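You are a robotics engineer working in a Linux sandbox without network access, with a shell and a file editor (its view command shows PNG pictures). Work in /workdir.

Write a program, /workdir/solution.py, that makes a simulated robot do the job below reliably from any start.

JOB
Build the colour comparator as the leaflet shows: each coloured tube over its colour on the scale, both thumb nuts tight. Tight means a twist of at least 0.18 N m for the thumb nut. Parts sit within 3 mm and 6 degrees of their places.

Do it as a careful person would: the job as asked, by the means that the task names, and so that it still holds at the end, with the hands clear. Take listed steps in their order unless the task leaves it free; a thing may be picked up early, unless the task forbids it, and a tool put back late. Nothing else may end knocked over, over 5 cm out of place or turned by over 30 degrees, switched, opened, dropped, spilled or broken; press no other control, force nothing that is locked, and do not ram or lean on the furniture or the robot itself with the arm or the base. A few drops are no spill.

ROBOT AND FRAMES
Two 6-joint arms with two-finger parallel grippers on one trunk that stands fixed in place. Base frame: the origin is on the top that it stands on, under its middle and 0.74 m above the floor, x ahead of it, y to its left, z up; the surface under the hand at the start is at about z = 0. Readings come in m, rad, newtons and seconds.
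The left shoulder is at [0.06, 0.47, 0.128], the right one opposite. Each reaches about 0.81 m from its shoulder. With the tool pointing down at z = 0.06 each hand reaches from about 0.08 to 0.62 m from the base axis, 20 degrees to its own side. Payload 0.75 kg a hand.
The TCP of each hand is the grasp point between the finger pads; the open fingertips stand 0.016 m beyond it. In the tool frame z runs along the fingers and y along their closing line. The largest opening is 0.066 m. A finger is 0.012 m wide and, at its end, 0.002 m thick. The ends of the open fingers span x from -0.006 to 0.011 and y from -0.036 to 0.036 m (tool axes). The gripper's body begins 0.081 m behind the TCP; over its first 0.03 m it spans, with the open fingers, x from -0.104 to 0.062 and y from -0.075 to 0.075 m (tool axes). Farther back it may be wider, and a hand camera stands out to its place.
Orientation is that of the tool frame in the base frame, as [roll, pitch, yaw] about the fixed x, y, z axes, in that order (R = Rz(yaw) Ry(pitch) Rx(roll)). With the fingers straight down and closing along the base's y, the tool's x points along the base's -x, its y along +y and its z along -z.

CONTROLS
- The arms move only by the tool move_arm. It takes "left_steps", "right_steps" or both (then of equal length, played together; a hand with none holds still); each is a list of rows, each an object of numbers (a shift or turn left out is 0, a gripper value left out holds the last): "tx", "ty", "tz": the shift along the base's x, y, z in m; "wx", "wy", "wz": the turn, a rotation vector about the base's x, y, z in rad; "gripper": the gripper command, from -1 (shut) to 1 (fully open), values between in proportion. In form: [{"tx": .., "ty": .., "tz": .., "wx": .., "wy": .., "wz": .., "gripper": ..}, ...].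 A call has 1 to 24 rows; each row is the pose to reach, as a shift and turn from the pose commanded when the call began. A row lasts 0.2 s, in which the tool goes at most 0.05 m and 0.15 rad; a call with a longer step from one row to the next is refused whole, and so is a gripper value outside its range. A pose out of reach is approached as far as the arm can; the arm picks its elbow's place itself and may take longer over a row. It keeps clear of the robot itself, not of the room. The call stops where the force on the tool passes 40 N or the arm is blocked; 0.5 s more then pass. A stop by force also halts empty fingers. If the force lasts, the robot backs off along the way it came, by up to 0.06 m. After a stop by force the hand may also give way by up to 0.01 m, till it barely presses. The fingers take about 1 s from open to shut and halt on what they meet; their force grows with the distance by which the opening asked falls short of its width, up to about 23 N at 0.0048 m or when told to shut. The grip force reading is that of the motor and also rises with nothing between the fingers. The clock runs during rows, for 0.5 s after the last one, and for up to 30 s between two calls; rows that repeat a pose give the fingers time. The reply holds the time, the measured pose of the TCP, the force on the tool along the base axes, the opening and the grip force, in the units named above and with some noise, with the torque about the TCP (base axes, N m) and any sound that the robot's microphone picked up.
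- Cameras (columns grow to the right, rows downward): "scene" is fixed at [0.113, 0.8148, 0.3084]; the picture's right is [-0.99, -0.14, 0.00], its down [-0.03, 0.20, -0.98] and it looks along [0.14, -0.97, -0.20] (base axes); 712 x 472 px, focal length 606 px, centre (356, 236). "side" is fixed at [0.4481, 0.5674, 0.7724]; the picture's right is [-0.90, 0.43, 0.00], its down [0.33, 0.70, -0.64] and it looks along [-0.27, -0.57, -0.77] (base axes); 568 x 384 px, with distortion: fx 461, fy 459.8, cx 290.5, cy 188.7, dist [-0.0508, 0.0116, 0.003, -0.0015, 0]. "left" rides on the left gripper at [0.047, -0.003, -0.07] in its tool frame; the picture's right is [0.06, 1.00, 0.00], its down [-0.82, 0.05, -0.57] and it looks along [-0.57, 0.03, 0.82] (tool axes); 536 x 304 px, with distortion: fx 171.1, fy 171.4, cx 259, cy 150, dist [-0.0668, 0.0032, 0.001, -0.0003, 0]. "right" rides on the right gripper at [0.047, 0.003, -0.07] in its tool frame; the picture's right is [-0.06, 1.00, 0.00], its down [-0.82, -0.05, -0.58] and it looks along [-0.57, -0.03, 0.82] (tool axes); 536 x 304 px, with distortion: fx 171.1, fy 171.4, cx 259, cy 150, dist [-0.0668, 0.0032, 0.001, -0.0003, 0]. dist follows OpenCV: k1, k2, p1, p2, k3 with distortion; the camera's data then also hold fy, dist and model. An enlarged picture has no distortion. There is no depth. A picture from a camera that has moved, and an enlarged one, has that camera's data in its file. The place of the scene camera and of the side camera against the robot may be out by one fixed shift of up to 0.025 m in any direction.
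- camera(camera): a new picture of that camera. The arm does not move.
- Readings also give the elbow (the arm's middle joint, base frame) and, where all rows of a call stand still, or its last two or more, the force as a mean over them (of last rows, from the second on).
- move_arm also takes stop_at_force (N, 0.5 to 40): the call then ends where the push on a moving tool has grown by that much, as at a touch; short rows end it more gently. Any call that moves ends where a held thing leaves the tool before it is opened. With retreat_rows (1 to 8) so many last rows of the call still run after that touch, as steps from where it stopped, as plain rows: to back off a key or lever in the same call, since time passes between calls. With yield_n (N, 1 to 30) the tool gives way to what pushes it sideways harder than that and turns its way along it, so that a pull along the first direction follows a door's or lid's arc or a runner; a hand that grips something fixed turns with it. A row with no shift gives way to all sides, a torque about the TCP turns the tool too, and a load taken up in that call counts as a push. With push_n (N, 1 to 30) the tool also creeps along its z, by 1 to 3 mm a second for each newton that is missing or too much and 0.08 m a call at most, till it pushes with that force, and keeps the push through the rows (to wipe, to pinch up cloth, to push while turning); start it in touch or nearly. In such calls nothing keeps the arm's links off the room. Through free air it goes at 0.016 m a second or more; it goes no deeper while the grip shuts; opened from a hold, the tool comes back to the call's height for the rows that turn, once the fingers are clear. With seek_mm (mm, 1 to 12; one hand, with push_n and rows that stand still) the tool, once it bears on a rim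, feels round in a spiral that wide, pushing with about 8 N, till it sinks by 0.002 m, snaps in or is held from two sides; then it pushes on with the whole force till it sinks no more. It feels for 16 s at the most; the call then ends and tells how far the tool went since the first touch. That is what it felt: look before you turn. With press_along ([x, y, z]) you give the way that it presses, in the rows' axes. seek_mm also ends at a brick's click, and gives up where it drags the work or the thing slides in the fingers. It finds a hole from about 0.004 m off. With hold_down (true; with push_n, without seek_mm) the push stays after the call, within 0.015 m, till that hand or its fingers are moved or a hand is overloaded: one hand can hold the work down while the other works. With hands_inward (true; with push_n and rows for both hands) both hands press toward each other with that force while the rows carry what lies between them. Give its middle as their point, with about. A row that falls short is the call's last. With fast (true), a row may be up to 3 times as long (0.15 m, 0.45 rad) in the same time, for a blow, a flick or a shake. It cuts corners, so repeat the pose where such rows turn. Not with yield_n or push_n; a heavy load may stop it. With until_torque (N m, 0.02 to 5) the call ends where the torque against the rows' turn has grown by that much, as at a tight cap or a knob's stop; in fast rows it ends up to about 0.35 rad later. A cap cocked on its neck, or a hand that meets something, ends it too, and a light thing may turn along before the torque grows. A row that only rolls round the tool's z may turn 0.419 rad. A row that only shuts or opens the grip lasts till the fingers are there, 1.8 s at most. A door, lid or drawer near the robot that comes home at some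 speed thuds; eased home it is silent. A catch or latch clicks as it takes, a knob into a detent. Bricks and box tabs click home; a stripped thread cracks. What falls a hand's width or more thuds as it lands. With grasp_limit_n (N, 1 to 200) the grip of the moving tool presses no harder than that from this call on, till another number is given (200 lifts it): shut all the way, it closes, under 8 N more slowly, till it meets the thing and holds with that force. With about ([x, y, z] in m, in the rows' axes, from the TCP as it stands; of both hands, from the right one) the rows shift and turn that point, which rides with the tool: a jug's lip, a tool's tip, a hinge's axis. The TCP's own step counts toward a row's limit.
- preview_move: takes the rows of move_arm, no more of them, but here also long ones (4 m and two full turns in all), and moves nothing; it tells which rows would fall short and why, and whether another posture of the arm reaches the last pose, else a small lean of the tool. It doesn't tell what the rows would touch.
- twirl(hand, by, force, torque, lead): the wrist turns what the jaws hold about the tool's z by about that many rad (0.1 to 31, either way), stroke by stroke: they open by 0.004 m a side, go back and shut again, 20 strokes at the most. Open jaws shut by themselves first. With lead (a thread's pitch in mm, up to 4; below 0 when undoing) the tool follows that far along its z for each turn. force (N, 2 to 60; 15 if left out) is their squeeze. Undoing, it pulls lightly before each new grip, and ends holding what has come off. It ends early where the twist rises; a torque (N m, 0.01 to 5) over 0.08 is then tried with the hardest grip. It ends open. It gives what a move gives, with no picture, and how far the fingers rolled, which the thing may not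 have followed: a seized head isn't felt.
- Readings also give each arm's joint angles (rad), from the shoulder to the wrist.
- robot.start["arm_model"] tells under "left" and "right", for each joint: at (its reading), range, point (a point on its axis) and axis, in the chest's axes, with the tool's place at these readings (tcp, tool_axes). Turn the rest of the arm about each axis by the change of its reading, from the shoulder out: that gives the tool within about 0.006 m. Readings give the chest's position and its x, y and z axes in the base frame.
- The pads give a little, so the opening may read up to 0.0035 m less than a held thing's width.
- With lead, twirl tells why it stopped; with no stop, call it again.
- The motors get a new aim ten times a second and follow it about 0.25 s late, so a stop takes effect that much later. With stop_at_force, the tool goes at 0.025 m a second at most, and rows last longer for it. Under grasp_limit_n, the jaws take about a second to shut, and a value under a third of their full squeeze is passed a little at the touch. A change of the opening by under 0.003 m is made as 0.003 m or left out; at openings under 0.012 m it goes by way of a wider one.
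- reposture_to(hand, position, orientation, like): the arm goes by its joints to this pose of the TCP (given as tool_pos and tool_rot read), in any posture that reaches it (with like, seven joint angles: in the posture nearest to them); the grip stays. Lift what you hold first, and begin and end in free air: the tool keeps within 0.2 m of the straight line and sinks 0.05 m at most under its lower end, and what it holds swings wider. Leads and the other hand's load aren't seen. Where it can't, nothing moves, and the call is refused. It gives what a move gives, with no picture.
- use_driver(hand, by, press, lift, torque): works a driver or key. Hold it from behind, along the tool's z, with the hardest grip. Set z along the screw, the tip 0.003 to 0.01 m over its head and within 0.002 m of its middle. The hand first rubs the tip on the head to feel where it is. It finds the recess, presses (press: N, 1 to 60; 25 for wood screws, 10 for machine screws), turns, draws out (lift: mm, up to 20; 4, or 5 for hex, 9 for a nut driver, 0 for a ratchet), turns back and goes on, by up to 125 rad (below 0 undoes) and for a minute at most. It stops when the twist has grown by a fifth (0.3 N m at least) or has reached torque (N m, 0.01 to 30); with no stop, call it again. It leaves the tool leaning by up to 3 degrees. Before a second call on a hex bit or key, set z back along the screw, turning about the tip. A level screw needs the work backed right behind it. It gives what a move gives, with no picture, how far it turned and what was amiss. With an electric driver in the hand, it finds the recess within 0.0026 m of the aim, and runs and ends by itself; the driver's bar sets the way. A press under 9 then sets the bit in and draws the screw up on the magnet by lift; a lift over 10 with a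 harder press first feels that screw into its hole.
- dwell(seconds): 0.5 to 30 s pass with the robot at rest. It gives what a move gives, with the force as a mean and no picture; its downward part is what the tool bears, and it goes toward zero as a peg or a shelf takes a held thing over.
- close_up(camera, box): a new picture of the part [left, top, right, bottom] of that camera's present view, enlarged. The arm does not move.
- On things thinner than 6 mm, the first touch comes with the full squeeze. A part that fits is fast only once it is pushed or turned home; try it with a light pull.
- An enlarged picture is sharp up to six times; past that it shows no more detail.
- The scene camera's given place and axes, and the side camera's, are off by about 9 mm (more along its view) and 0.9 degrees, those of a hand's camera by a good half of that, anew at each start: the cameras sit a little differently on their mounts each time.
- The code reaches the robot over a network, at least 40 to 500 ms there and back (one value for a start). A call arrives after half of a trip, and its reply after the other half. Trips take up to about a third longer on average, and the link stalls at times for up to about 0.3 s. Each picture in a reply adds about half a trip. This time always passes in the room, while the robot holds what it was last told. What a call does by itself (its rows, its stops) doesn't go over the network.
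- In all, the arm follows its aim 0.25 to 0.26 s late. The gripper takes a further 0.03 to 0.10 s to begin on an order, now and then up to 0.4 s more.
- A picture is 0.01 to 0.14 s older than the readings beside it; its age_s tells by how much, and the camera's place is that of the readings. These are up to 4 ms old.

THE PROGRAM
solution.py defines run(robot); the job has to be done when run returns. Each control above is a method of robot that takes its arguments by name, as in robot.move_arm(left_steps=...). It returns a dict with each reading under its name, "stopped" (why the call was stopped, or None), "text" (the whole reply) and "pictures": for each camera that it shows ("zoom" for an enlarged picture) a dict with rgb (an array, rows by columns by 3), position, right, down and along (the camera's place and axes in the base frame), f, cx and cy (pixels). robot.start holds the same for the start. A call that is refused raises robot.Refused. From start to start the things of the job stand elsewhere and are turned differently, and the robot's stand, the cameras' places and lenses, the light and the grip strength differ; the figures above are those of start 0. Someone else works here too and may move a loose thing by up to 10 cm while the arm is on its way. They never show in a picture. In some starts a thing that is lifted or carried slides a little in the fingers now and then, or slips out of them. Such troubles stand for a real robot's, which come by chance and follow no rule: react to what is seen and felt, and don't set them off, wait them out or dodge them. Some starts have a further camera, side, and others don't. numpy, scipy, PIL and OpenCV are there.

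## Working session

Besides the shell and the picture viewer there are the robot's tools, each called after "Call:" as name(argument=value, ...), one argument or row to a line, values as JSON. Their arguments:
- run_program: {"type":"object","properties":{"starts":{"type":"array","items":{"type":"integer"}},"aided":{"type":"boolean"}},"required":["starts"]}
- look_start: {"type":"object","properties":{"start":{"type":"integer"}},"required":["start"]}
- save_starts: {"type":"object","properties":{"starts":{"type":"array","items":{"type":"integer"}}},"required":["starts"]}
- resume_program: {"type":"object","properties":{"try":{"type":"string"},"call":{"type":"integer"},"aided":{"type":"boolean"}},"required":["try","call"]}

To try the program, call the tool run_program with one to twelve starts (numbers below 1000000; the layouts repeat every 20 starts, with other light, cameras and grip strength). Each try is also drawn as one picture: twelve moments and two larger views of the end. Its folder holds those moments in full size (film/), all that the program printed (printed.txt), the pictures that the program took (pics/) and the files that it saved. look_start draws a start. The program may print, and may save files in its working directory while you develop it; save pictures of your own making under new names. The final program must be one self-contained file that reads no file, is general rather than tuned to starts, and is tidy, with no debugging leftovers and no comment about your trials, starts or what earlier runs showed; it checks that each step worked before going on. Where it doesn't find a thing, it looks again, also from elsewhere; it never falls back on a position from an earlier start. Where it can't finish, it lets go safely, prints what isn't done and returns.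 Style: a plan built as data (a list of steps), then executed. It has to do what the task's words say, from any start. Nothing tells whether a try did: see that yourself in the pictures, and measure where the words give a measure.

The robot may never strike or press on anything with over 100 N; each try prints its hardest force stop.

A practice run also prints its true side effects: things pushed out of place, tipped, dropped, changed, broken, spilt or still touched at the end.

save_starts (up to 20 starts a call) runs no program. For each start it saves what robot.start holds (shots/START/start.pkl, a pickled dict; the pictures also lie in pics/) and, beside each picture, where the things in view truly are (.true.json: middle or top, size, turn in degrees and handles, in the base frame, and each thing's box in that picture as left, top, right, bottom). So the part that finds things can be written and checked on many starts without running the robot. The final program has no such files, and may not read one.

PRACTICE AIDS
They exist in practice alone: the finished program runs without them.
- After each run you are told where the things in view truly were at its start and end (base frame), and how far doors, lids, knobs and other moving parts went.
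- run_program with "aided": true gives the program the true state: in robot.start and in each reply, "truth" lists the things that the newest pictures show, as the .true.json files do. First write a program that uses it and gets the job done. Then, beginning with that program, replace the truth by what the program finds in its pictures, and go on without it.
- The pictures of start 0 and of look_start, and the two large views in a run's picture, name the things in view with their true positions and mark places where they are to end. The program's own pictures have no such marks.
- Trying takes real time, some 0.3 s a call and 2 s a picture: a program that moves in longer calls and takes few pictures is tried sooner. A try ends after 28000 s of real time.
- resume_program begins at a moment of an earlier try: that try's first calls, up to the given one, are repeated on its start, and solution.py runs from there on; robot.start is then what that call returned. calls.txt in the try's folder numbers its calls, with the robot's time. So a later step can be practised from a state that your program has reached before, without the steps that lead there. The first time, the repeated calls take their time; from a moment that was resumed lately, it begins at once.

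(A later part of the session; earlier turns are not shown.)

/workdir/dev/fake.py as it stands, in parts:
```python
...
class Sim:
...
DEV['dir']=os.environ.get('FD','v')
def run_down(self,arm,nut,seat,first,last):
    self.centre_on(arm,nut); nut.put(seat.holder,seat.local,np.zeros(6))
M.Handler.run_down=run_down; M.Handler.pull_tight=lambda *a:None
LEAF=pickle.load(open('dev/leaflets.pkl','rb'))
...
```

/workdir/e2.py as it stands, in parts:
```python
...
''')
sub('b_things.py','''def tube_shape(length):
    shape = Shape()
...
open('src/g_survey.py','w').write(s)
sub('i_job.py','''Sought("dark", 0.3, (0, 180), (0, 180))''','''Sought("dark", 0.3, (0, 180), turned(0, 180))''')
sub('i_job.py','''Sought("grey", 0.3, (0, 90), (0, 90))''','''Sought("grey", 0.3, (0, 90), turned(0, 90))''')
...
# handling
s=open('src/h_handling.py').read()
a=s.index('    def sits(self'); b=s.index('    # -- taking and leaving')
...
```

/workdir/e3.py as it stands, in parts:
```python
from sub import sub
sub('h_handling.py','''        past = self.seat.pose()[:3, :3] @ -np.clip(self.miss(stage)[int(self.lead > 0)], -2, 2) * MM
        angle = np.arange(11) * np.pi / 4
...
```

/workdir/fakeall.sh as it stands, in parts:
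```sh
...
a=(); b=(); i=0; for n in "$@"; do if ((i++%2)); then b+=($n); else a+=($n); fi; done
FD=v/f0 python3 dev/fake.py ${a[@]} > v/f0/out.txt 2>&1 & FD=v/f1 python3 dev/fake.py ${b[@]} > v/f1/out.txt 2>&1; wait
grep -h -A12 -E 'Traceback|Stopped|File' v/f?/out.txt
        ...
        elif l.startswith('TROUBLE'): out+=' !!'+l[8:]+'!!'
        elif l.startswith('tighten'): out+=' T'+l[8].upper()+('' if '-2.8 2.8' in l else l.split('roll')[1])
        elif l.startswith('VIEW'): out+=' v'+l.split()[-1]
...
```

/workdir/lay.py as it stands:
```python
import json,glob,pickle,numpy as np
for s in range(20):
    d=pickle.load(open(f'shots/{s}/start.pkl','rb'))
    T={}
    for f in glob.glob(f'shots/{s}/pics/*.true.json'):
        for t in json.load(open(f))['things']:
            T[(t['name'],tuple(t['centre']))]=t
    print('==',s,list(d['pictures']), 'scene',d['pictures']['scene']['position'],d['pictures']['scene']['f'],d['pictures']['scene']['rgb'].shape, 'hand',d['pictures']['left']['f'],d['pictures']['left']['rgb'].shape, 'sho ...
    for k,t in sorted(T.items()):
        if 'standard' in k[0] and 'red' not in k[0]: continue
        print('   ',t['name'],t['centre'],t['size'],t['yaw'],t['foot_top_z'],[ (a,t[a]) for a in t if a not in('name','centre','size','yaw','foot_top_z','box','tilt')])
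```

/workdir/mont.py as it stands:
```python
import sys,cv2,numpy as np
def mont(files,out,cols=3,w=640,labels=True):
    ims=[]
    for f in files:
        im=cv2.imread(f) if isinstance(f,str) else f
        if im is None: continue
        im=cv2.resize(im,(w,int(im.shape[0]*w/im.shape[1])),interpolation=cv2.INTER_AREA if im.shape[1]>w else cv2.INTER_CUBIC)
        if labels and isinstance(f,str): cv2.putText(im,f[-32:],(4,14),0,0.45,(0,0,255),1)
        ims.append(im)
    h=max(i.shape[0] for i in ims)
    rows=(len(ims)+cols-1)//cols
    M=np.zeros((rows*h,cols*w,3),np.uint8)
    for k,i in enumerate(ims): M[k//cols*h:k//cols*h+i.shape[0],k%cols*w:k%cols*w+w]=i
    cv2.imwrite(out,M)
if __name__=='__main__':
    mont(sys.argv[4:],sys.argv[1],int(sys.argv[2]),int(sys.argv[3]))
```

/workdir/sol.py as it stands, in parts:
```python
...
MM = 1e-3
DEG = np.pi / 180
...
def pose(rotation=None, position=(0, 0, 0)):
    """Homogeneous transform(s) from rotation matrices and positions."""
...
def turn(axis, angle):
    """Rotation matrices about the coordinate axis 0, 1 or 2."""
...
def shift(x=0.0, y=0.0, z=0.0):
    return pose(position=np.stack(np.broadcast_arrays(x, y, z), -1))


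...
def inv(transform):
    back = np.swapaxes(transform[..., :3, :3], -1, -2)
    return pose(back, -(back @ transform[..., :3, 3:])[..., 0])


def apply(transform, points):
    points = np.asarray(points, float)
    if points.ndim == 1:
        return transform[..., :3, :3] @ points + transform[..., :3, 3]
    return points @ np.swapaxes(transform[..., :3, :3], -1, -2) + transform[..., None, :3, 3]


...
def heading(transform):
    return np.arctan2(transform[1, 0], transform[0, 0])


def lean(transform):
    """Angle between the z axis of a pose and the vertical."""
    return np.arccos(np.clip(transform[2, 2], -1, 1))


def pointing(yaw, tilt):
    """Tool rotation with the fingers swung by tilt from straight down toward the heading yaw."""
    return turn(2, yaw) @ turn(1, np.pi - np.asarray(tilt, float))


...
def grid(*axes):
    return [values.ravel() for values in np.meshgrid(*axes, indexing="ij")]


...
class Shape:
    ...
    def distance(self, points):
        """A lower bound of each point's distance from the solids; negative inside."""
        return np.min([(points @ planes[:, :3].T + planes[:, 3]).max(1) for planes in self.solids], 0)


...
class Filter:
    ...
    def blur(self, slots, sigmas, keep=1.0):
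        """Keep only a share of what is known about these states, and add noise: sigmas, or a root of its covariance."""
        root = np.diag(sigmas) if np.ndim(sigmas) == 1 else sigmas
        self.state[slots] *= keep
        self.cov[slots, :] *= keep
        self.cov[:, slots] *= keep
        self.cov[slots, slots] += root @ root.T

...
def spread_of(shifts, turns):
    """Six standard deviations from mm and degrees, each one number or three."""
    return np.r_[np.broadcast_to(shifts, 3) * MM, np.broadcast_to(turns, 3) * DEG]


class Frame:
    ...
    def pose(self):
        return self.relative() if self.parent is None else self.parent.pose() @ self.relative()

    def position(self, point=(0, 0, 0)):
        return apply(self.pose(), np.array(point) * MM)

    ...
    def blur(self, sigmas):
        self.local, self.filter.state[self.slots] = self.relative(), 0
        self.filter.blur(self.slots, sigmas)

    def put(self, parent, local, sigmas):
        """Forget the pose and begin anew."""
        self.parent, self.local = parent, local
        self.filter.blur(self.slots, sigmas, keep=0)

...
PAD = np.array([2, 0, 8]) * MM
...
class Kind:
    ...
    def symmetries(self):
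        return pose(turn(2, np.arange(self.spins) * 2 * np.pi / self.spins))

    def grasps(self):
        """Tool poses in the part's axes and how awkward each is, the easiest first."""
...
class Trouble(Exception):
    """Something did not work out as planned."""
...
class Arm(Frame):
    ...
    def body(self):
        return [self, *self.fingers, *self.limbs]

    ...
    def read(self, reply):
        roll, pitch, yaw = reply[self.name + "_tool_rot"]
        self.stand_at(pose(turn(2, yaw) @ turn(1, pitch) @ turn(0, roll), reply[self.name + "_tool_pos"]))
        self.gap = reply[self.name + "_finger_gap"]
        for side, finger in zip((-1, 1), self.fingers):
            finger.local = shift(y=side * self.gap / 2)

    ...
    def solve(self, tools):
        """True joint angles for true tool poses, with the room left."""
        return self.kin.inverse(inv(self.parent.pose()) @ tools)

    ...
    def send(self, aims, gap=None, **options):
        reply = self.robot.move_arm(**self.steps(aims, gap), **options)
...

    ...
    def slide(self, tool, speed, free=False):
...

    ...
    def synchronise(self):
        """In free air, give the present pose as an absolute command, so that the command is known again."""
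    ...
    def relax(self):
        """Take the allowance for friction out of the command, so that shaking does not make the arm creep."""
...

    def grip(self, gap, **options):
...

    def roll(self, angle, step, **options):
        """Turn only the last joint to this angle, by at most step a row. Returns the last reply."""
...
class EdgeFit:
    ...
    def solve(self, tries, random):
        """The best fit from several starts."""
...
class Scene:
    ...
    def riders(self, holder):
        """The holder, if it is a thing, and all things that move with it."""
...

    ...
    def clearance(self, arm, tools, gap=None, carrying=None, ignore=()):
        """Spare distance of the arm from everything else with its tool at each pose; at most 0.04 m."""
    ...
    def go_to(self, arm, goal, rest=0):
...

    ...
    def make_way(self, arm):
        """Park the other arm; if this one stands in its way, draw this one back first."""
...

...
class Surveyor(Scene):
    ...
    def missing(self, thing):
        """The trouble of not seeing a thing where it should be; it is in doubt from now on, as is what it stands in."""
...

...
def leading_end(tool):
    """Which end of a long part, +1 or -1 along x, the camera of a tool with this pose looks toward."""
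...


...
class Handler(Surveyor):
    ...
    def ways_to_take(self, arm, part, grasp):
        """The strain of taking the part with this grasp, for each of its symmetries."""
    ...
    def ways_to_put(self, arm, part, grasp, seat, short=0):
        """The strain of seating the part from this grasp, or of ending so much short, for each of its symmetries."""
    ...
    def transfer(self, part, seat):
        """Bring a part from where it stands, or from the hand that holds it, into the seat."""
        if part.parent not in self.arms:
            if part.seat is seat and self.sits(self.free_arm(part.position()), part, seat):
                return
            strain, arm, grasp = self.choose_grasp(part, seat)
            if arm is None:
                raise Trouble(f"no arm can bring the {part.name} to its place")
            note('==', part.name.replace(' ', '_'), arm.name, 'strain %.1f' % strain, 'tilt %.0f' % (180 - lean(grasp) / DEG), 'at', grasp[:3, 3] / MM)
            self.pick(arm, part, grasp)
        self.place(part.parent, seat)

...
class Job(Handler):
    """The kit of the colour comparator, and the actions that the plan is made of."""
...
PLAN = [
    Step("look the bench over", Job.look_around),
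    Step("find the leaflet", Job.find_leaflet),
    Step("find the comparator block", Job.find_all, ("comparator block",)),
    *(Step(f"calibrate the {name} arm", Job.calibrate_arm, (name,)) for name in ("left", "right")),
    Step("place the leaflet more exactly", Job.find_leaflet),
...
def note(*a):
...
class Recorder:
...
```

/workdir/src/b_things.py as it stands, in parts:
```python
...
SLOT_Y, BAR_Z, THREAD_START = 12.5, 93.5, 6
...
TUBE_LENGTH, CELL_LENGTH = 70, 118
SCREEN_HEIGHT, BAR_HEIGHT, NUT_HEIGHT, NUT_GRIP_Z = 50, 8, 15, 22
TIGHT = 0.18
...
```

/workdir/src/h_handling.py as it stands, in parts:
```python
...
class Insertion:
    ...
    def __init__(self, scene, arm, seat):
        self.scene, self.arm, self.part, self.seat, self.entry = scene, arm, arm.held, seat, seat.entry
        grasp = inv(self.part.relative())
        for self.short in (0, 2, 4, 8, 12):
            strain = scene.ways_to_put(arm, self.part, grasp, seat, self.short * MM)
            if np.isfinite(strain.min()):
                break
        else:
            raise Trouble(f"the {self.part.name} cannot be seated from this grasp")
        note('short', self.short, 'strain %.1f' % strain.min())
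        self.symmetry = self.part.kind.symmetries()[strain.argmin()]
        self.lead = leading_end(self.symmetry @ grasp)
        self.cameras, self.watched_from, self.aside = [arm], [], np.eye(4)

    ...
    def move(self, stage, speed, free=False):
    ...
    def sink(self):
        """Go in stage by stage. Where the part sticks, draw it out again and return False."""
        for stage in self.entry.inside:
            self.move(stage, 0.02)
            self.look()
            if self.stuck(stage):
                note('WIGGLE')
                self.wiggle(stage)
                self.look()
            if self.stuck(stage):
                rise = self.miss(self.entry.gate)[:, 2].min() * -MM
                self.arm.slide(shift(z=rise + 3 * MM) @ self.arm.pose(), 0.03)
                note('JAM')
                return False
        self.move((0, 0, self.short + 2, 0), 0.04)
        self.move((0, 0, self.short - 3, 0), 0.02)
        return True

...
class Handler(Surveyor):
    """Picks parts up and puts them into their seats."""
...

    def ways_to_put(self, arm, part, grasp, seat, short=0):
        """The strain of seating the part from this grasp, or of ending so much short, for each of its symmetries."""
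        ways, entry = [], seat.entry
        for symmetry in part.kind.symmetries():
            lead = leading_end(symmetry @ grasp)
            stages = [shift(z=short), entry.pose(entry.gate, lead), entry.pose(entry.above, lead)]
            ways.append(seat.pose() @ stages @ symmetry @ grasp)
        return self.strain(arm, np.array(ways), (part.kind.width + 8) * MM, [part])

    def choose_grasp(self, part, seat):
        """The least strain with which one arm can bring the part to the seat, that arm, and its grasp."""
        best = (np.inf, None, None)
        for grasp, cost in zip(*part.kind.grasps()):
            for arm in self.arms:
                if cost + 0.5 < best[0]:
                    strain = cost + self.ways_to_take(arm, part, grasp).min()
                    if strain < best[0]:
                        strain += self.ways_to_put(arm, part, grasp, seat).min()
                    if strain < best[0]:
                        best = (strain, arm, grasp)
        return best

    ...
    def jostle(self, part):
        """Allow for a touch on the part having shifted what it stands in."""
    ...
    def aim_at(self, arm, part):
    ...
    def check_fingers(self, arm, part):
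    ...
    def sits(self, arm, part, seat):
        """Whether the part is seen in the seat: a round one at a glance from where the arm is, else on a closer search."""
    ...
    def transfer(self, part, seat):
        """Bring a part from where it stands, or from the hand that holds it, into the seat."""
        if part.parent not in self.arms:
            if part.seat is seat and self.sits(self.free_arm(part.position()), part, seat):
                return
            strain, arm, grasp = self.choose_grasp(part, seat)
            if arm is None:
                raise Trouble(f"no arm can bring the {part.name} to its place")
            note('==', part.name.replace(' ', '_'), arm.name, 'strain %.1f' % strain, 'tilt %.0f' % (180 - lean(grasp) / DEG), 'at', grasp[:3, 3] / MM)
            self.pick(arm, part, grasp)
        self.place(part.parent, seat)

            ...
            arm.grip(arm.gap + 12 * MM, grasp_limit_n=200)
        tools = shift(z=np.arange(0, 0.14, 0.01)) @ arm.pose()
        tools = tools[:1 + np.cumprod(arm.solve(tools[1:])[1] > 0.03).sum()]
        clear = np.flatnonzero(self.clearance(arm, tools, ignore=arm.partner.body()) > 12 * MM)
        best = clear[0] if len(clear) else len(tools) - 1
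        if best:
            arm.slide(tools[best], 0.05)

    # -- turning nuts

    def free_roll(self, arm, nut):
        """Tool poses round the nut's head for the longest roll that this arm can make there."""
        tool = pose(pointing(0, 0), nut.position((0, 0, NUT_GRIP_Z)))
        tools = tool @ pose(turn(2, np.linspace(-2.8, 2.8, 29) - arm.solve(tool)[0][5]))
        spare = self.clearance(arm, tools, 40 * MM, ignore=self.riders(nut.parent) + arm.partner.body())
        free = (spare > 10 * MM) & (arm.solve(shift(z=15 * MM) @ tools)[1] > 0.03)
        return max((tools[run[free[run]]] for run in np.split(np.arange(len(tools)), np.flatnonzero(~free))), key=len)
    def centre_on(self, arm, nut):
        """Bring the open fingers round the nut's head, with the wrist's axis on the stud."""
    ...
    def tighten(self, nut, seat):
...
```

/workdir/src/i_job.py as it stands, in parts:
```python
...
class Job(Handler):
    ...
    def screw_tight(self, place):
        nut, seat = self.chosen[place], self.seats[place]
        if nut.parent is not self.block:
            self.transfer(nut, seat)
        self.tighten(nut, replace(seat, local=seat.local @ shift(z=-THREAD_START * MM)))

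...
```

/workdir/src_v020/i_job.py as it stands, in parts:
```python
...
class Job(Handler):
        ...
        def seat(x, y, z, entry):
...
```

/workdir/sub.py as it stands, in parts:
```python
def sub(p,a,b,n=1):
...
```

```bash
cd /workdir && python3 mont.py v/a.png 2 760 runs/024_start6/pics/000_scene.png runs/024_start6/pics/000_side.png && python3 lay.py | awk '/^== 6 /,/^== 7 /' | cut -c1-170; python3 lay.py | grep -E "^==|comparator block|screen" | cut -c1-90 | awk '/^==/{printf "\n%s ",$2; next}{printf "%s",$0}' | sed -E 's/\[0.3, [^]]*\]//; s/ +/ /g' | cut -c1-200
```

```text
== 6 ['scene', 'right', 'left', 'side'] scene [0.1371 0.7684 0.4896] 600.6 (472, 712, 3) hand 171.1 (304, 536, 3) shoulder [0.06, 0.47, 0.0] [0.0001, -0.0, 0.1281]
    comparator block [0.426, 0.161, 0.057] [0.3, 0.076, 0.114] -90.0 [0.0, 0.115] []
    long sample cell [0.303, 0.147, 0.064] [0.016, 0.016, 0.118] -109.0 [0.005, 0.123] []
    long sample cell [0.336, 0.241, 0.064] [0.016, 0.016, 0.118] -109.0 [0.005, 0.123] []
    milky screen [0.252, -0.119, 0.029] [0.23, 0.003, 0.05] -158.0 [0.004, 0.054] []
    parts rest [0.243, -0.096, 0.01] [0.2, 0.085, 0.02] -158.0 [0.0, 0.02] []
    red standard tube [0.263, 0.214, 0.04] [0.016, 0.016, 0.07] -109.0 [0.005, 0.075] []
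    thumb nut [0.196, -0.21, 0.008] [0.026, 0.026, 0.015] -132.0 [0.0, 0.015] []
    thumb nut [0.241, -0.289, 0.008] [0.026, 0.026, 0.015] 47.0 [0.0, 0.015] []
    top bar [0.234, -0.075, 0.018] [0.294, 0.03, 0.008] -158.0 [0.014, 0.022] []
    tube block [0.263, 0.214, 0.014] [0.15, 0.164, 0.027] -109.0 [0.0, 0.027] []
== 7 ['scene', 'right', 'left', 'side'] scene [-0.277   0.571   0.5081] 648.4 (472, 712, 3) hand 171.1 (304, 536, 3) shoulder [0.06, 0.47, 0.0] [0.0003, -0.0001, 0.1278]

0 comparator block [0.275, -0.053, 0.057] -99.0 [0.0, 0.115] [] milky screen [0.331, -0.308, 0.029] [0.23, 0.003, 0.05] 179.0 [0.004, 0.054] []
1 comparator block [0.306, -0.033, 0.057] -59.0 [0.0, 0.115] [] milky screen [0.364, -0.331, 0.029] [0.23, 0.003, 0.05] 177.0 [0.004, 0.054] []
2 comparator block [0.239, -0.06, 0.057] 46.0 [0.0, 0.115] [] milky screen [0.297, -0.278, 0.029] [0.23, 0.003, 0.05] -179.0 [0.004, 0.054] []
3 comparator block [0.279, -0.042, 0.057] -118.0 [0.0, 0.115] [] milky screen [0.313, -0.281, 0.029] [0.23, 0.003, 0.05] 179.0 [0.004, 0.054] []
4 comparator block [0.222, -0.105, 0.057] -81.0 [0.0, 0.115] [] milky screen [0.38, -0.343, 0.029] [0.23, 0.003, 0.05] 180.0 [0.004, 0.054] []
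5 comparator block [0.323, 0.108, 0.057] -127.0 [0.0, 0.115] [] milky screen [0.341, -0.205, 0.029] [0.23, 0.003, 0.05] -180.0 [0.004, 0.054] []
6 comparator block [0.426, 0.161, 0.057] -90.0 [0.0, 0.115] [] milky screen [0.252, -0.119, 0.029] [0.23, 0.003, 0.05] -158.0 [0.004, 0.054] []
7 comparator block [0.207, 0.013, 0.057] -134.0 [0.0, 0.115] [] milky screen [0.262, -0.331, 0.029] [0.23, 0.003, 0.05] 166.0 [0.004, 0.054] []
8 comparator block [0.33, -0.034, 0.057] -30.0 [0.0, 0.115] [] milky screen [0.335, -0.319, 0.029] [0.23, 0.003, 0.05] -171.0 [0.004, 0.054] []
9 comparator block [0.193, -0.062, 0.057] -93.0 [0.0, 0.115] [] milky screen [0.204, -0.362, 0.029] [0.23, 0.003, 0.05] 169.0 [0.004, 0.054] []
10 comparator block [0.218, 0.058, 0.057] 132.0 [0.0, 0.115] [] milky screen [0.325, -0.196, 0.029] [0.23, 0.003, 0.05] 164.0 [0.004, 0.054] []
11 comparator block [0.277, -0.033, 0.057] 70.0 [0.0, 0.115] [] milky screen [0.285, -0.331, 0.029] [0.23, 0.003, 0.05] -179.0 [0.004, 0.054] []
12 comparator block [0.232, -0.045, 0.057] -87.0 [0.0, 0.115] [] milky screen [0.175, -0.304, 0.029] [0.23, 0.003, 0.05] 176.0 [0.004, 0.054] []
13 comparator block [0.288, -0.038, 0.057] 178.0 [0.0, 0.115] [] milky screen [0.365, -0.351, 0.029] [0.23, 0.003, 0.05] 173.0 [0.004, 0.054] []
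14 comparator block [0.253, 0.009, 0.057] 85.0 [0.0, 0.115] [] milky screen [0.185, -0.271, 0.029] [0.23, 0.003, 0.05] 176.0 [0.004, 0.054] []
15 comparator block [0.227, 0.019, 0.057] 133.0 [0.0, 0.115] [] milky screen [0.341, -0.282, 0.029] [0.23, 0.003, 0.05] -161.0 [0.004, 0.054] []
16 comparator block [0.278, -0.032, 0.057] 108.0 [0.0, 0.115] [] milky screen [0.304, -0.358, 0.029] [0.23, 0.003, 0.05] 174.0 [0.004, 0.054] []
17 comparator block [0.308, 0.032, 0.057] -63.0 [0.0, 0.115] [] milky screen [0.247, -0.26, 0.029] [0.23, 0.003, 0.05] -180.0 [0.004, 0.054] []
18 comparator block [0.142, 0.0, 0.057] -92.0 [0.0, 0.115] [] milky screen [0.181, -0.292, 0.029] [0.23, 0.003, 0.05] -180.0 [0.004, 0.054] []
19 comparator block [0.258, -0.063, 0.057] -168.0 [0.0, 0.115] [] milky screen [0.299, -0.354, 0.029] [0.23, 0.003, 0.05] 175.0 [0.004, 0.054] []
```

View /workdir/v/a.png

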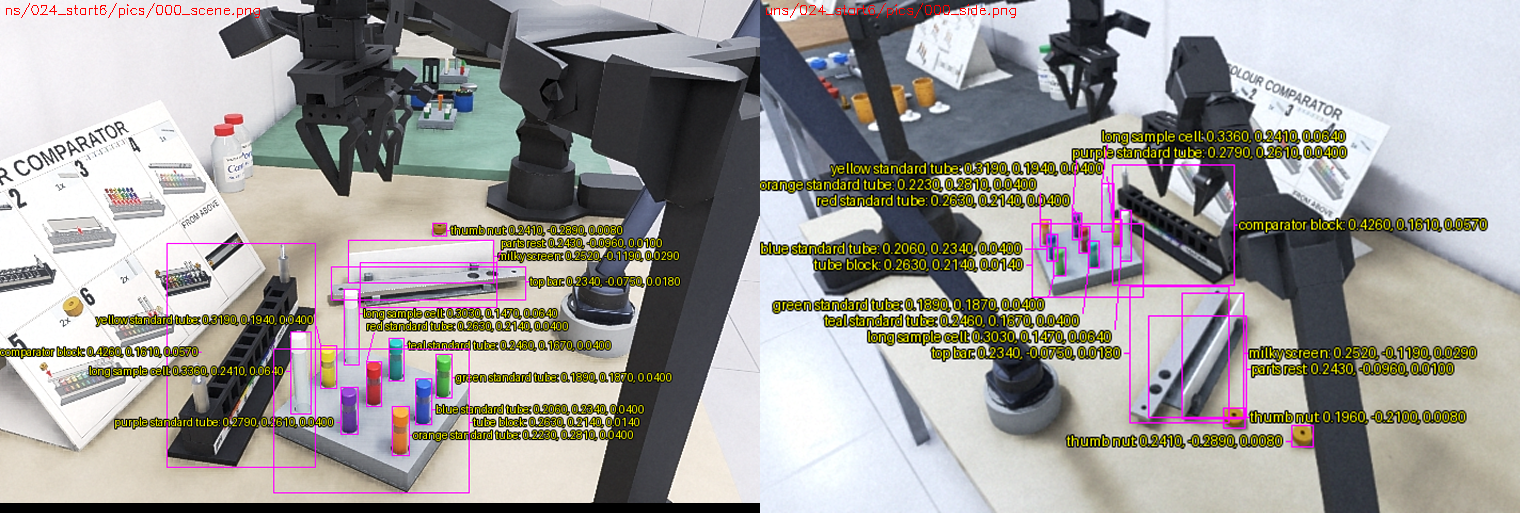

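```bash
cd /workdir && cat > t13.py <<'EOF'
import sys,os; sys.path.insert(0,'dev'); os.environ['FD']='v'
from fake import *
S=M.Job(Recorder(Sim(6)))
for step in M.PLAN[:11]: step.action(S,*step.arguments)
part=[t for t in S.things if t.name=='screen'][0]; seat=S.seats['slot']
print(S.left.kin.upper,S.left.kin.forearm,S.left.kin.hand,S.left.kin.crank,S.left.kin.limits)
K=replace(part.kind,tilts=(-30,-20,-10,0,10,20,30,40,50,60,70),offsets=(-95,-85,-70,-50,-25,0,25,50,70,85,95))
for arm in S.arms:
    for g,c in zip(*K.grasps()):
        a=S.ways_to_take(arm,part,g).min(); b=S.ways_to_put(arm,part,g,seat).min()
        if np.isfinite(a if arm is S.left else b):
            print(arm.name,'tilt %.0f'%(np.arctan2(g[0,2],-g[2,2])/DEG),'x %.0f'%(apply(g,PAD)[0]/MM),'take %.1f put %.1f'%(a,b))
g=[g for g in K.grasps()[0]]
arm=S.right
for t in (30,40,50,60):
  for o in (-85,-70,-50,-25):
    g=replace(K,tilts=(t,),offsets=(o,)).grasps()[0][0]
    for sym in K.symmetries():
        lead=leading_end(sym@g); e=seat.entry
        T=seat.pose()@[np.eye(4),e.pose(e.gate,lead),e.pose(e.above,lead)]@sym@g
        r=arm.solve(T)[1]
        if r.max()>-0.12: print(t,o,'room',r,'clear',S.clearance(arm,T,0.011,carrying=[],ignore=[part,*arm.partner.body()])/MM,'q',arm.solve(T)[0][2])
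EOF
OMP_NUM_THREADS=1 python3 t13.py
```

```text
0.3059047891092913 0.2999538797882101 0.19972135589365492 0.19601411475113806 [[-3.05  3.05]
 [-1.82  1.22]
 [ 0.03  3.11]
 [-3.05  3.05]
 [-1.83  2.2 ]
 [-3.05  3.05]]
30 -85 room [ 0.23 -0.12 -0.12] clear [ 0.23 21.49 31.43] q [ 0.86  1.04  0.2   0.27  1.58 -0.66]
40 -85 room [ 0.37  0.27 -0.02] clear [-2.29 20.42 29.83] q [ 0.83  1.01  0.29  0.39  1.4  -0.72]
40 -70 room [ 0.31 -0.   -0.12] clear [ 0.06 25.94 36.86] q [ 0.84  1.06  0.2   0.38  1.43 -0.69]
40 -50 room [ 0.2  -0.12 -0.12] clear [-1.89 32.78 40.  ] q [ 0.87  1.07  0.2   0.38  1.41 -0.68]
50 -85 room [0.42 0.47 0.44] clear [-3.11 16.93 28.95] q [ 0.79  0.78  0.8   0.6   1.05 -0.95]
50 -70 room [0.38 0.41 0.36] clear [-0.15 22.76 33.32] q [ 0.81  0.85  0.68  0.57  1.08 -0.89]
50 -50 room [0.31 0.31 0.11] clear [-6.48 21.35 39.15] q [ 0.83  0.98  0.42  0.53  1.17 -0.8 ]
50 -25 room [ 0.19 -0.12 -0.12] clear [-7.48 18.73 36.73] q [ 0.86  1.11  0.2   0.5   1.24 -0.72]
60 -85 room [0.41 0.52 0.51] clear [-4.72 15.1  27.33] q [ 0.76  0.71  1.02  0.87  0.87 -1.21]
60 -70 room [0.4  0.48 0.46] clear [-1.97 17.62 31.54] q [ 0.78  0.76  0.94  0.84  0.88 -1.16]
60 -50 room [0.34 0.41 0.39] clear [-8.14 13.7  22.91] q [ 0.81  0.83  0.81  0.8   0.9  -1.08]
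60 -25 room [0.26 0.3  0.26] clear [-7.04  0.15 18.15] q [ 0.84  0.96  0.58  0.73  0.95 -0.96]
```

```bash
cd /workdir && cat > e4.py <<'EOF'
from sub import sub
s=open('src/h_handling.py').read()
a=s.index('    # -- turning nuts')
s=s[:a].rstrip()+'''


# ---------------------------------------------------------------- turning nuts

class Tightening:
    """Screws a nut that stands on its stud down into a seat, by strokes of the last joint of the handier arm."""

    def __init__(self, scene, nut, seat):
        self.scene, self.nut, self.seat = scene, nut, seat
        rolls = {arm: self.free_roll(arm) for arm in scene.arms}
        self.arm = max(rolls, key=lambda arm: len(rolls[arm]) - 30 * np.linalg.norm(arm.kin.shoulder - nut.position()))
        self.tools = rolls[self.arm]
        if len(self.tools) < 5:
            raise Trouble("no arm has room to turn the nut")
        self.first, self.last = self.arm.solve(self.tools[[0, -1]])[0][:, 5]
        note('tighten', self.arm.name, 'roll %.1f %.1f' % (self.first, self.last), 'lean %.0f' % (180 - lean(self.tools[0]) / DEG))

    def round_head(self, rotation):
        """The tool pose with this rotation from which the fingertips close on the nut's head."""
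        return pose(rotation, self.nut.position((0, 0, 10.5))) @ shift(z=-11.5 * MM)

    def free_roll(self, arm):
        """Tool poses for the longest roll that this arm can make; near the end of its reach the tool leans a little."""
        x, y, _ = self.nut.position() - arm.kin.shoulder
        for tilt in np.arange(8) * DEG:
            tool = self.round_head(pointing(np.arctan2(y, x), tilt))
            if arm.solve(shift(z=15 * MM) @ tool)[1] > 0.15:
                break
        tools = tool @ pose(turn(2, np.linspace(-2.8, 2.8, 29) - arm.solve(tool)[0][5]))
        spare = self.scene.clearance(arm, tools, 40 * MM, ignore=self.scene.riders(self.seat.holder) + arm.partner.body())
        free = (spare > 10 * MM) & (arm.solve(shift(z=15 * MM) @ tools)[1] > 0.03)
        return max((tools[run[free[run]]] for run in np.split(np.arange(len(tools)), np.flatnonzero(~free))), key=len)

    def take_hold(self, roll, **options):
        """Roll the open fingers back, bring the wrist's axis onto the stud, and shut them on the nut's head."""
        scene, arm, axes = self.scene, self.arm, self.tools[0]
        arm.roll(roll, 0.4)
        for attempt in range(4):
            self.nut.blur(spread_of((0.05, 0.05, 0.7), 0))
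            scene.jostle(self.nut)
            scene.aim_at(arm, self.nut)
            goal = self.round_head(axes[:3, :3] @ turn(2, heading(inv(axes) @ arm.pose())))
            note('centre', (arm.position() - goal[:3, 3]) / MM)
            if np.linalg.norm((arm.position() - goal[:3, 3]) * (1, 1, 0.5)) < (1.3 + 0.3 * attempt) * MM:
                break
            arm.slide(goal, 0.04)
            arm.relax()
        arm.grip(0, **options)
        scene.check_fingers(arm, self.nut)

    def run_down(self):
        """Turn the nut with a light grip, stroke by stroke, till it meets the bar. Returns the idle torque."""
        arm, idle, turned = self.arm, [], 0
        while turned < 70:
            self.take_hold(self.first, grasp_limit_n=10)
            reply = arm.roll(self.last, 0.3, until_torque=0.1)
            self.scene.check_fingers(arm, self.nut)
            turned += max(arm.q[5] - self.first, 1)
            height = (inv(self.seat.pose()) @ self.nut.pose())[2, 3] / MM
            note('stroke', 'turned %.1f height %.1f' % (turned, height), reply[arm.name + "_moment"][2], (reply['stopped'] or '')[:18])
            arm.grip(38 * MM, grasp_limit_n=200)
            if not reply["stopped"]:
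                idle.append(reply[arm.name + "_moment"][2])
                continue
            arm.synchronise()
            if height < 2.5:
                return np.median(idle or [0.06])
        raise Trouble("the nut does not run down")

    def pull_tight(self, idle):
        """Turn the nut on with the full grip, in small steps, till the twist is well above what is asked."""
        arm = self.arm
        for _ in range(3):
            self.take_hold(self.first + self.scene.random.uniform(0, 0.5))
            twists = [0, 0]
            while len(twists) < 27 and np.mean(twists[-2:]) < 1.4 * TIGHT:
                reply = arm.send(np.tile(arm.aim + (0, 0, 0, 0, 0, 0.03), (2, 1)))
                twists.append(reply[arm.name + "_moment"][2] - idle)
            note('twists', np.array(twists[2:]), 'friction', idle)
            self.scene.check_fingers(arm, self.nut)
            arm.relax()
            arm.grip(38 * MM)
            if np.convolve(twists, (0.5, 0.5)).max() > 1.25 * TIGHT:
                return
        raise Trouble("the nut did not come tight")

    def run(self):
        scene, arm = self.scene, self.arm
        scene.make_way(arm)
        arm.grip(38 * MM, grasp_limit_n=200)
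        scene.go_to(arm, shift(z=15 * MM) @ self.tools[0], rest=1)
        self.pull_tight(self.run_down())
        arm.slide(shift(z=18 * MM) @ arm.pose(), 0.06)
        arm.synchronise()
        if not scene.sits(arm, self.nut, self.seat):
            raise scene.missing(self.nut)
'''
open('src/h_handling.py','w').write(s)
sub('i_job.py','self.tighten(nut, replace(seat, local=seat.local @ shift(z=-THREAD_START * MM)))','Tightening(self, nut, replace(seat, local=seat.local @ shift(z=-THREAD_START * MM))).run()')
sub('b_things.py','SCREEN_HEIGHT, BAR_HEIGHT, NUT_HEIGHT, NUT_GRIP_Z = 50, 8, 15, 22','SCREEN_HEIGHT, BAR_HEIGHT, NUT_HEIGHT = 50, 8, 15')
sub('dev/fake.py','''def run_down(self,arm,nut,seat,first,last):
    self.centre_on(arm,nut); nut.put(seat.holder,seat.local,np.zeros(6))
M.Handler.run_down=run_down; M.Handler.pull_tight=lambda *a:None''','''def run_down(self):
    self.scene.robot.r.width=0.024; self.take_hold(self.first); self.arm.grip(0.038); self.nut.put(self.seat.holder,self.seat.local,np.zeros(6))
M.Tightening.run_down=run_down; M.Tightening.pull_tight=lambda *a:None''')
sub('./fakeall.sh',"""('' if '-2.8 2.8' in l else l.split('roll')[1])""","""l.split('roll')[1].replace(' -2.8 2.8','').replace(' lean 0','')""")
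# ending short
sub('h_handling.py','''        for self.short in (0, 2, 4, 8, 12):
            strain = scene.ways_to_put(arm, self.part, grasp, seat, self.short * MM)
            if np.isfinite(strain.min()):
                break
        else:
            raise Trouble(f"the {self.part.name} cannot be seated from this grasp")
''','''        strain, self.short = scene.ways_to_put(arm, self.part, grasp, seat)
        if np.isinf(strain.min()):
            raise Trouble(f"the {self.part.name} cannot be seated from this grasp")
''')
sub('h_handling.py','''    def ways_to_put(self, arm, part, grasp, seat, short=0):
        """The strain of seating the part from this grasp, or of ending so much short, for each of its symmetries."""
        ways, entry = [], seat.entry
        for symmetry in part.kind.symmetries():
            lead = leading_end(symmetry @ grasp)
            stages = [shift(z=short), entry.pose(entry.gate, lead), entry.pose(entry.above, lead)]
            ways.append(seat.pose() @ stages @ symmetry @ grasp)
        return self.strain(arm, np.array(ways), (part.kind.width + 8) * MM, [part])
''','''    def ways_to_put(self, arm, part, grasp, seat, limit=np.inf):
        """The strain of seating the part from this grasp, for each of its symmetries, and by how many mm the hand
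        must end short of the seat. Ending short counts as strain, and is not tried beyond the limit."""
        for short in (0, 2, 4, 6, 8, 12):
            stages = (0, 0, short, 0), seat.entry.gate, seat.entry.above
            ways = [seat.pose() @ [seat.entry.pose(stage, leading_end(tool)) for stage in stages] @ tool
                    for tool in part.kind.symmetries() @ grasp]
            strain = short + self.strain(arm, np.array(ways), (part.kind.width + 8) * MM, [part])
            if np.isfinite(strain.min()) or short + 2 > limit:
                break
        return strain, short
''')
sub('h_handling.py','strain += self.ways_to_put(arm, part, grasp, seat).min()','strain += self.ways_to_put(arm, part, grasp, seat, best[0] - strain)[0].min()')
sub('h_handling.py','''        self.move((0, 0, self.short - 3, 0), 0.02)
''','''        self.move((0, 0, self.short or -3, 0), 0.02)
''')
sub('h_handling.py','''            strain, arm, grasp = self.choose_grasp(part, seat)
''','''            _, arm, grasp = self.choose_grasp(part, seat)
            strain = _  # dev
''')
EOF
python3 e4.py && python3 build.py main && (time ./fakeall.sh 6 5 4 18) 2>&1 | cut -c1-260; grep short v/f0/notes.txt | head -3
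```

```text
6: v4 v23 scr/R50/20.5@-74.84 red/L/1.4 ora/L/1.4 yel/L/1.4 gre/L/1.4 tea/L/1.3 blu/L/1.3 pur/L/1.3 top/L/1.3@2. thu/L30/2.8 TL thu/R20/2.2 TL lean 4 lon/L15/0.6 lon/L15/1.0
4: v4 v1 scr/R/1.7@2. red/L/1.4 ora/L/1.4 yel/L/1.4 gre/L15/1.6 tea/L15/1.6 blu/L30/2.2 pur/L30/2.3 top/R/1.2@-2. thu/R/1.7 TL thu/R20/2.1 TR lon/R45/2.4 lon/L55/4.1

5: v4 v22 scr/R30/2.7@-2.27 red/L/1.4 ora/L/1.4 yel/L/1.4 gre/L/1.4 tea/L/1.3 blu/L/1.3 pur/L/1.3 top/R30/2.2@2.27 thu/L20/2.4 TL thu/R/1.7 TL lon/L/0.5 lon/L/0.6
18: v4 v23 scr/R/1.7@2. red/L/1.4 ora/L30/3.1 yel/L/1.3 gre/L/1.4 tea/L/1.3 blu/L/1.3 pur/L30/3.4 top/R/1.2@-2. thu/L/1.7 TL thu/R/1.7 TR lon/L15/0.7 lon/L30/1.7

real	1m2.211s
user	1m50.880s
sys	0m2.036s
[74] short 12 strain 13.8
[105] short 0 strain 1.1
[128] short 0 strain 1.1
```

```bash
cd /workdir && cat > t14.py <<'EOF'
import sys,os; sys.path.insert(0,'dev'); os.environ['FD']='v'
from fake import *
S=M.Job(Recorder(Sim(6)))
for step in M.PLAN[:11]: step.action(S,*step.arguments)
part=[t for t in S.things if t.name=='screen'][0]; seat=S.seats['slot']; arm=S.right; e=seat.entry
a,z=grid(np.arange(12)*np.pi/6,np.arange(56,115.1,1.5)); r=np.where(z<=92,7,3); post=apply(S.block.pose(),np.c_[134+r*np.cos(a),-2+r*np.sin(a),z]*MM)
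def reverse(T,gap):
    return min([f.shape.distance(apply(inv(T@shift(y=s*gap/2)),post)).min() for s,f in zip((-1,1),arm.fingers)]+[arm.shape.distance(apply(inv(T),post)).min()-0.004])/MM
for tip in (37,41):
 for t in (30,35,40,45,50,55):
  for o in (-100,-90,-80,-70,-60,-50,-40):
    g=replace(part.kind,tilts=(t,),offsets=(o,),tip_height=tip).grasps()[0][0]
    for sym in part.kind.symmetries():
        lead=leading_end(sym@g)
        T=seat.pose()@[np.eye(4),e.pose(e.gate,lead),e.pose(e.hover,lead),e.pose(e.above,lead)]@sym@g
        r=arm.solve(T)[1]
        if r[1]>0.03: print(tip,t,o,'room',r,'rev by short 0,6,12,18',np.array([reverse(shift(z=k*MM)@T[0],0.011) for k in (0,6,12,18)]))
EOF
OMP_NUM_THREADS=1 python3 t14.py
```

```text
37 35 -100 room [ 0.38  0.2   0.14 -0.12] rev by short 0,6,12,18 [-7.43 -7.43 -7.43 -7.43]
37 40 -100 room [0.42 0.41 0.38 0.25] rev by short 0,6,12,18 [-7.61 -7.61 -7.61 -7.61]
37 40 -90 room [0.39 0.32 0.28 0.11] rev by short 0,6,12,18 [-6.93 -6.25 -6.25 -6.25]
37 40 -80 room [ 0.35  0.2   0.15 -0.12] rev by short 0,6,12,18 [-7.57 -7.11 -5.93 -2.3 ]
37 45 -100 room [0.45 0.48 0.48 0.44] rev by short 0,6,12,18 [-7.59 -7.78 -7.78 -7.78]
37 45 -90 room [0.42 0.44 0.44 0.36] rev by short 0,6,12,18 [-7.92 -6.61 -6.61 -6.61]
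37 45 -80 room [0.39 0.39 0.38 0.26] rev by short 0,6,12,18 [-7.65 -7.23 -6.81 -5.26]
37 45 -70 room [0.35 0.32 0.28 0.12] rev by short 0,6,12,18 [-7.75 -7.09 -4.5  -1.34]
37 45 -60 room [ 0.31  0.2   0.15 -0.12] rev by short 0,6,12,18 [-4.1  -1.66  2.29  6.54]
37 50 -100 room [0.46 0.52 0.52 0.5 ] rev by short 0,6,12,18 [-7.84 -7.82 -7.82 -7.82]
37 50 -90 room [0.44 0.48 0.49 0.46] rev by short 0,6,12,18 [-8.05 -7.35 -6.95 -6.95]
37 50 -80 room [0.41 0.45 0.45 0.42] rev by short 0,6,12,18 [-7.69 -7.31 -6.92 -6.25]
37 50 -70 room [0.38 0.41 0.41 0.36] rev by short 0,6,12,18 [-8.07 -8.07 -7.69 -5.61]
37 50 -60 room [0.35 0.36 0.36 0.26] rev by short 0,6,12,18 [-8.91 -4.78 -2.83  1.07]
37 50 -50 room [0.31 0.31 0.27 0.11] rev by short 0,6,12,18 [-6.4 -4.5 -4.5 -3. ]
37 50 -40 room [ 0.27  0.18  0.13 -0.12] rev by short 0,6,12,18 [-7.56 -5.29 -4.5  -4.5 ]
37 55 -100 room [0.43 0.55 0.55 0.53] rev by short 0,6,12,18 [-7.93 -7.93 -7.85 -7.85]
37 55 -90 room [0.43 0.52 0.52 0.5 ] rev by short 0,6,12,18 [-8.16 -8.16 -7.13 -7.13]
37 55 -80 room [0.42 0.48 0.49 0.47] rev by short 0,6,12,18 [-7.68 -7.33 -6.99 -6.65]
37 55 -70 room [0.39 0.45 0.45 0.43] rev by short 0,6,12,18 [-9.15 -8.1  -7.81 -7.46]
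37 55 -60 room [0.36 0.41 0.42 0.39] rev by short 0,6,12,18 [-9.99 -6.75 -6.75 -5.01]
37 55 -50 room [0.33 0.37 0.37 0.34] rev by short 0,6,12,18 [-13.69  -9.63  -4.72  -4.4 ]
37 55 -40 room [0.3  0.33 0.33 0.24] rev by short 0,6,12,18 [-8.81 -7.56 -5.99 -4.65]
41 35 -100 room [ 0.38  0.16  0.1  -0.12] rev by short 0,6,12,18 [-7.38 -7.38 -7.38 -5.3 ]
41 40 -100 room [0.42 0.39 0.36 0.22] rev by short 0,6,12,18 [-7.58 -7.58 -7.58 -7.58]
41 40 -90 room [0.39 0.3  0.26 0.06] rev by short 0,6,12,18 [-6.59 -5.86 -5.86 -4.75]
41 40 -80 room [ 0.35  0.17  0.11 -0.12] rev by short 0,6,12,18 [-7.27 -6.55 -3.51 -1.09]
41 45 -100 room [0.45 0.47 0.48 0.42] rev by short 0,6,12,18 [-7.88 -7.88 -7.88 -7.88]
41 45 -90 room [0.42 0.43 0.43 0.34] rev by short 0,6,12,18 [-6.67 -6.64 -6.64 -6.64]
41 45 -80 room [0.39 0.39 0.36 0.23] rev by short 0,6,12,18 [-7.37 -6.95 -6.23 -2.87]
41 45 -70 room [0.36 0.3  0.26 0.07] rev by short 0,6,12,18 [-7.57 -5.66 -2.5   0.99]
41 45 -60 room [ 0.32  0.17  0.11 -0.12] rev by short 0,6,12,18 [-3.    0.88  5.12  8.09]
41 50 -100 room [0.47 0.52 0.52 0.5 ] rev by short 0,6,12,18 [-7.79 -7.9  -7.9  -7.9 ]
41 50 -90 room [0.44 0.48 0.49 0.46] rev by short 0,6,12,18 [-8.   -6.91 -6.91 -6.91]
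41 50 -80 room [0.42 0.45 0.45 0.42] rev by short 0,6,12,18 [-7.43 -7.05 -6.67 -4.99]
41 50 -70 room [0.38 0.41 0.41 0.34] rev by short 0,6,12,18 [-8.1  -7.81 -6.69 -3.83]
41 50 -60 room [0.35 0.36 0.36 0.23] rev by short 0,6,12,18 [-6.03 -4.13 -0.23  3.67]
41 50 -50 room [0.31 0.29 0.25 0.06] rev by short 0,6,12,18 [-4.5  -4.5  -4.1  -1.43]
41 50 -40 room [ 0.27  0.15  0.09 -0.12] rev by short 0,6,12,18 [-6.58 -4.68 -4.5  -4.5 ]
41 55 -100 room [0.43 0.55 0.55 0.53] rev by short 0,6,12,18 [-8.   -7.82 -7.82 -7.82]
41 55 -90 room [0.43 0.52 0.52 0.5 ] rev by short 0,6,12,18 [-8.23 -7.09 -7.09 -7.09]
41 55 -80 room [0.43 0.49 0.49 0.47] rev by short 0,6,12,18 [-7.45 -7.11 -6.76 -5.76]
41 55 -70 room [0.4  0.45 0.45 0.43] rev by short 0,6,12,18 [-8.09 -7.92 -7.58 -7.06]
41 55 -60 room [0.37 0.41 0.42 0.39] rev by short 0,6,12,18 [-7.69 -6.77 -6.16 -2.16]
41 55 -50 room [0.34 0.37 0.37 0.33] rev by short 0,6,12,18 [-11.04  -6.36  -4.5   -3.33]
41 55 -40 room [0.3  0.32 0.32 0.21] rev by short 0,6,12,18 [-7.71 -7.14 -5.   -4.5 ]
```

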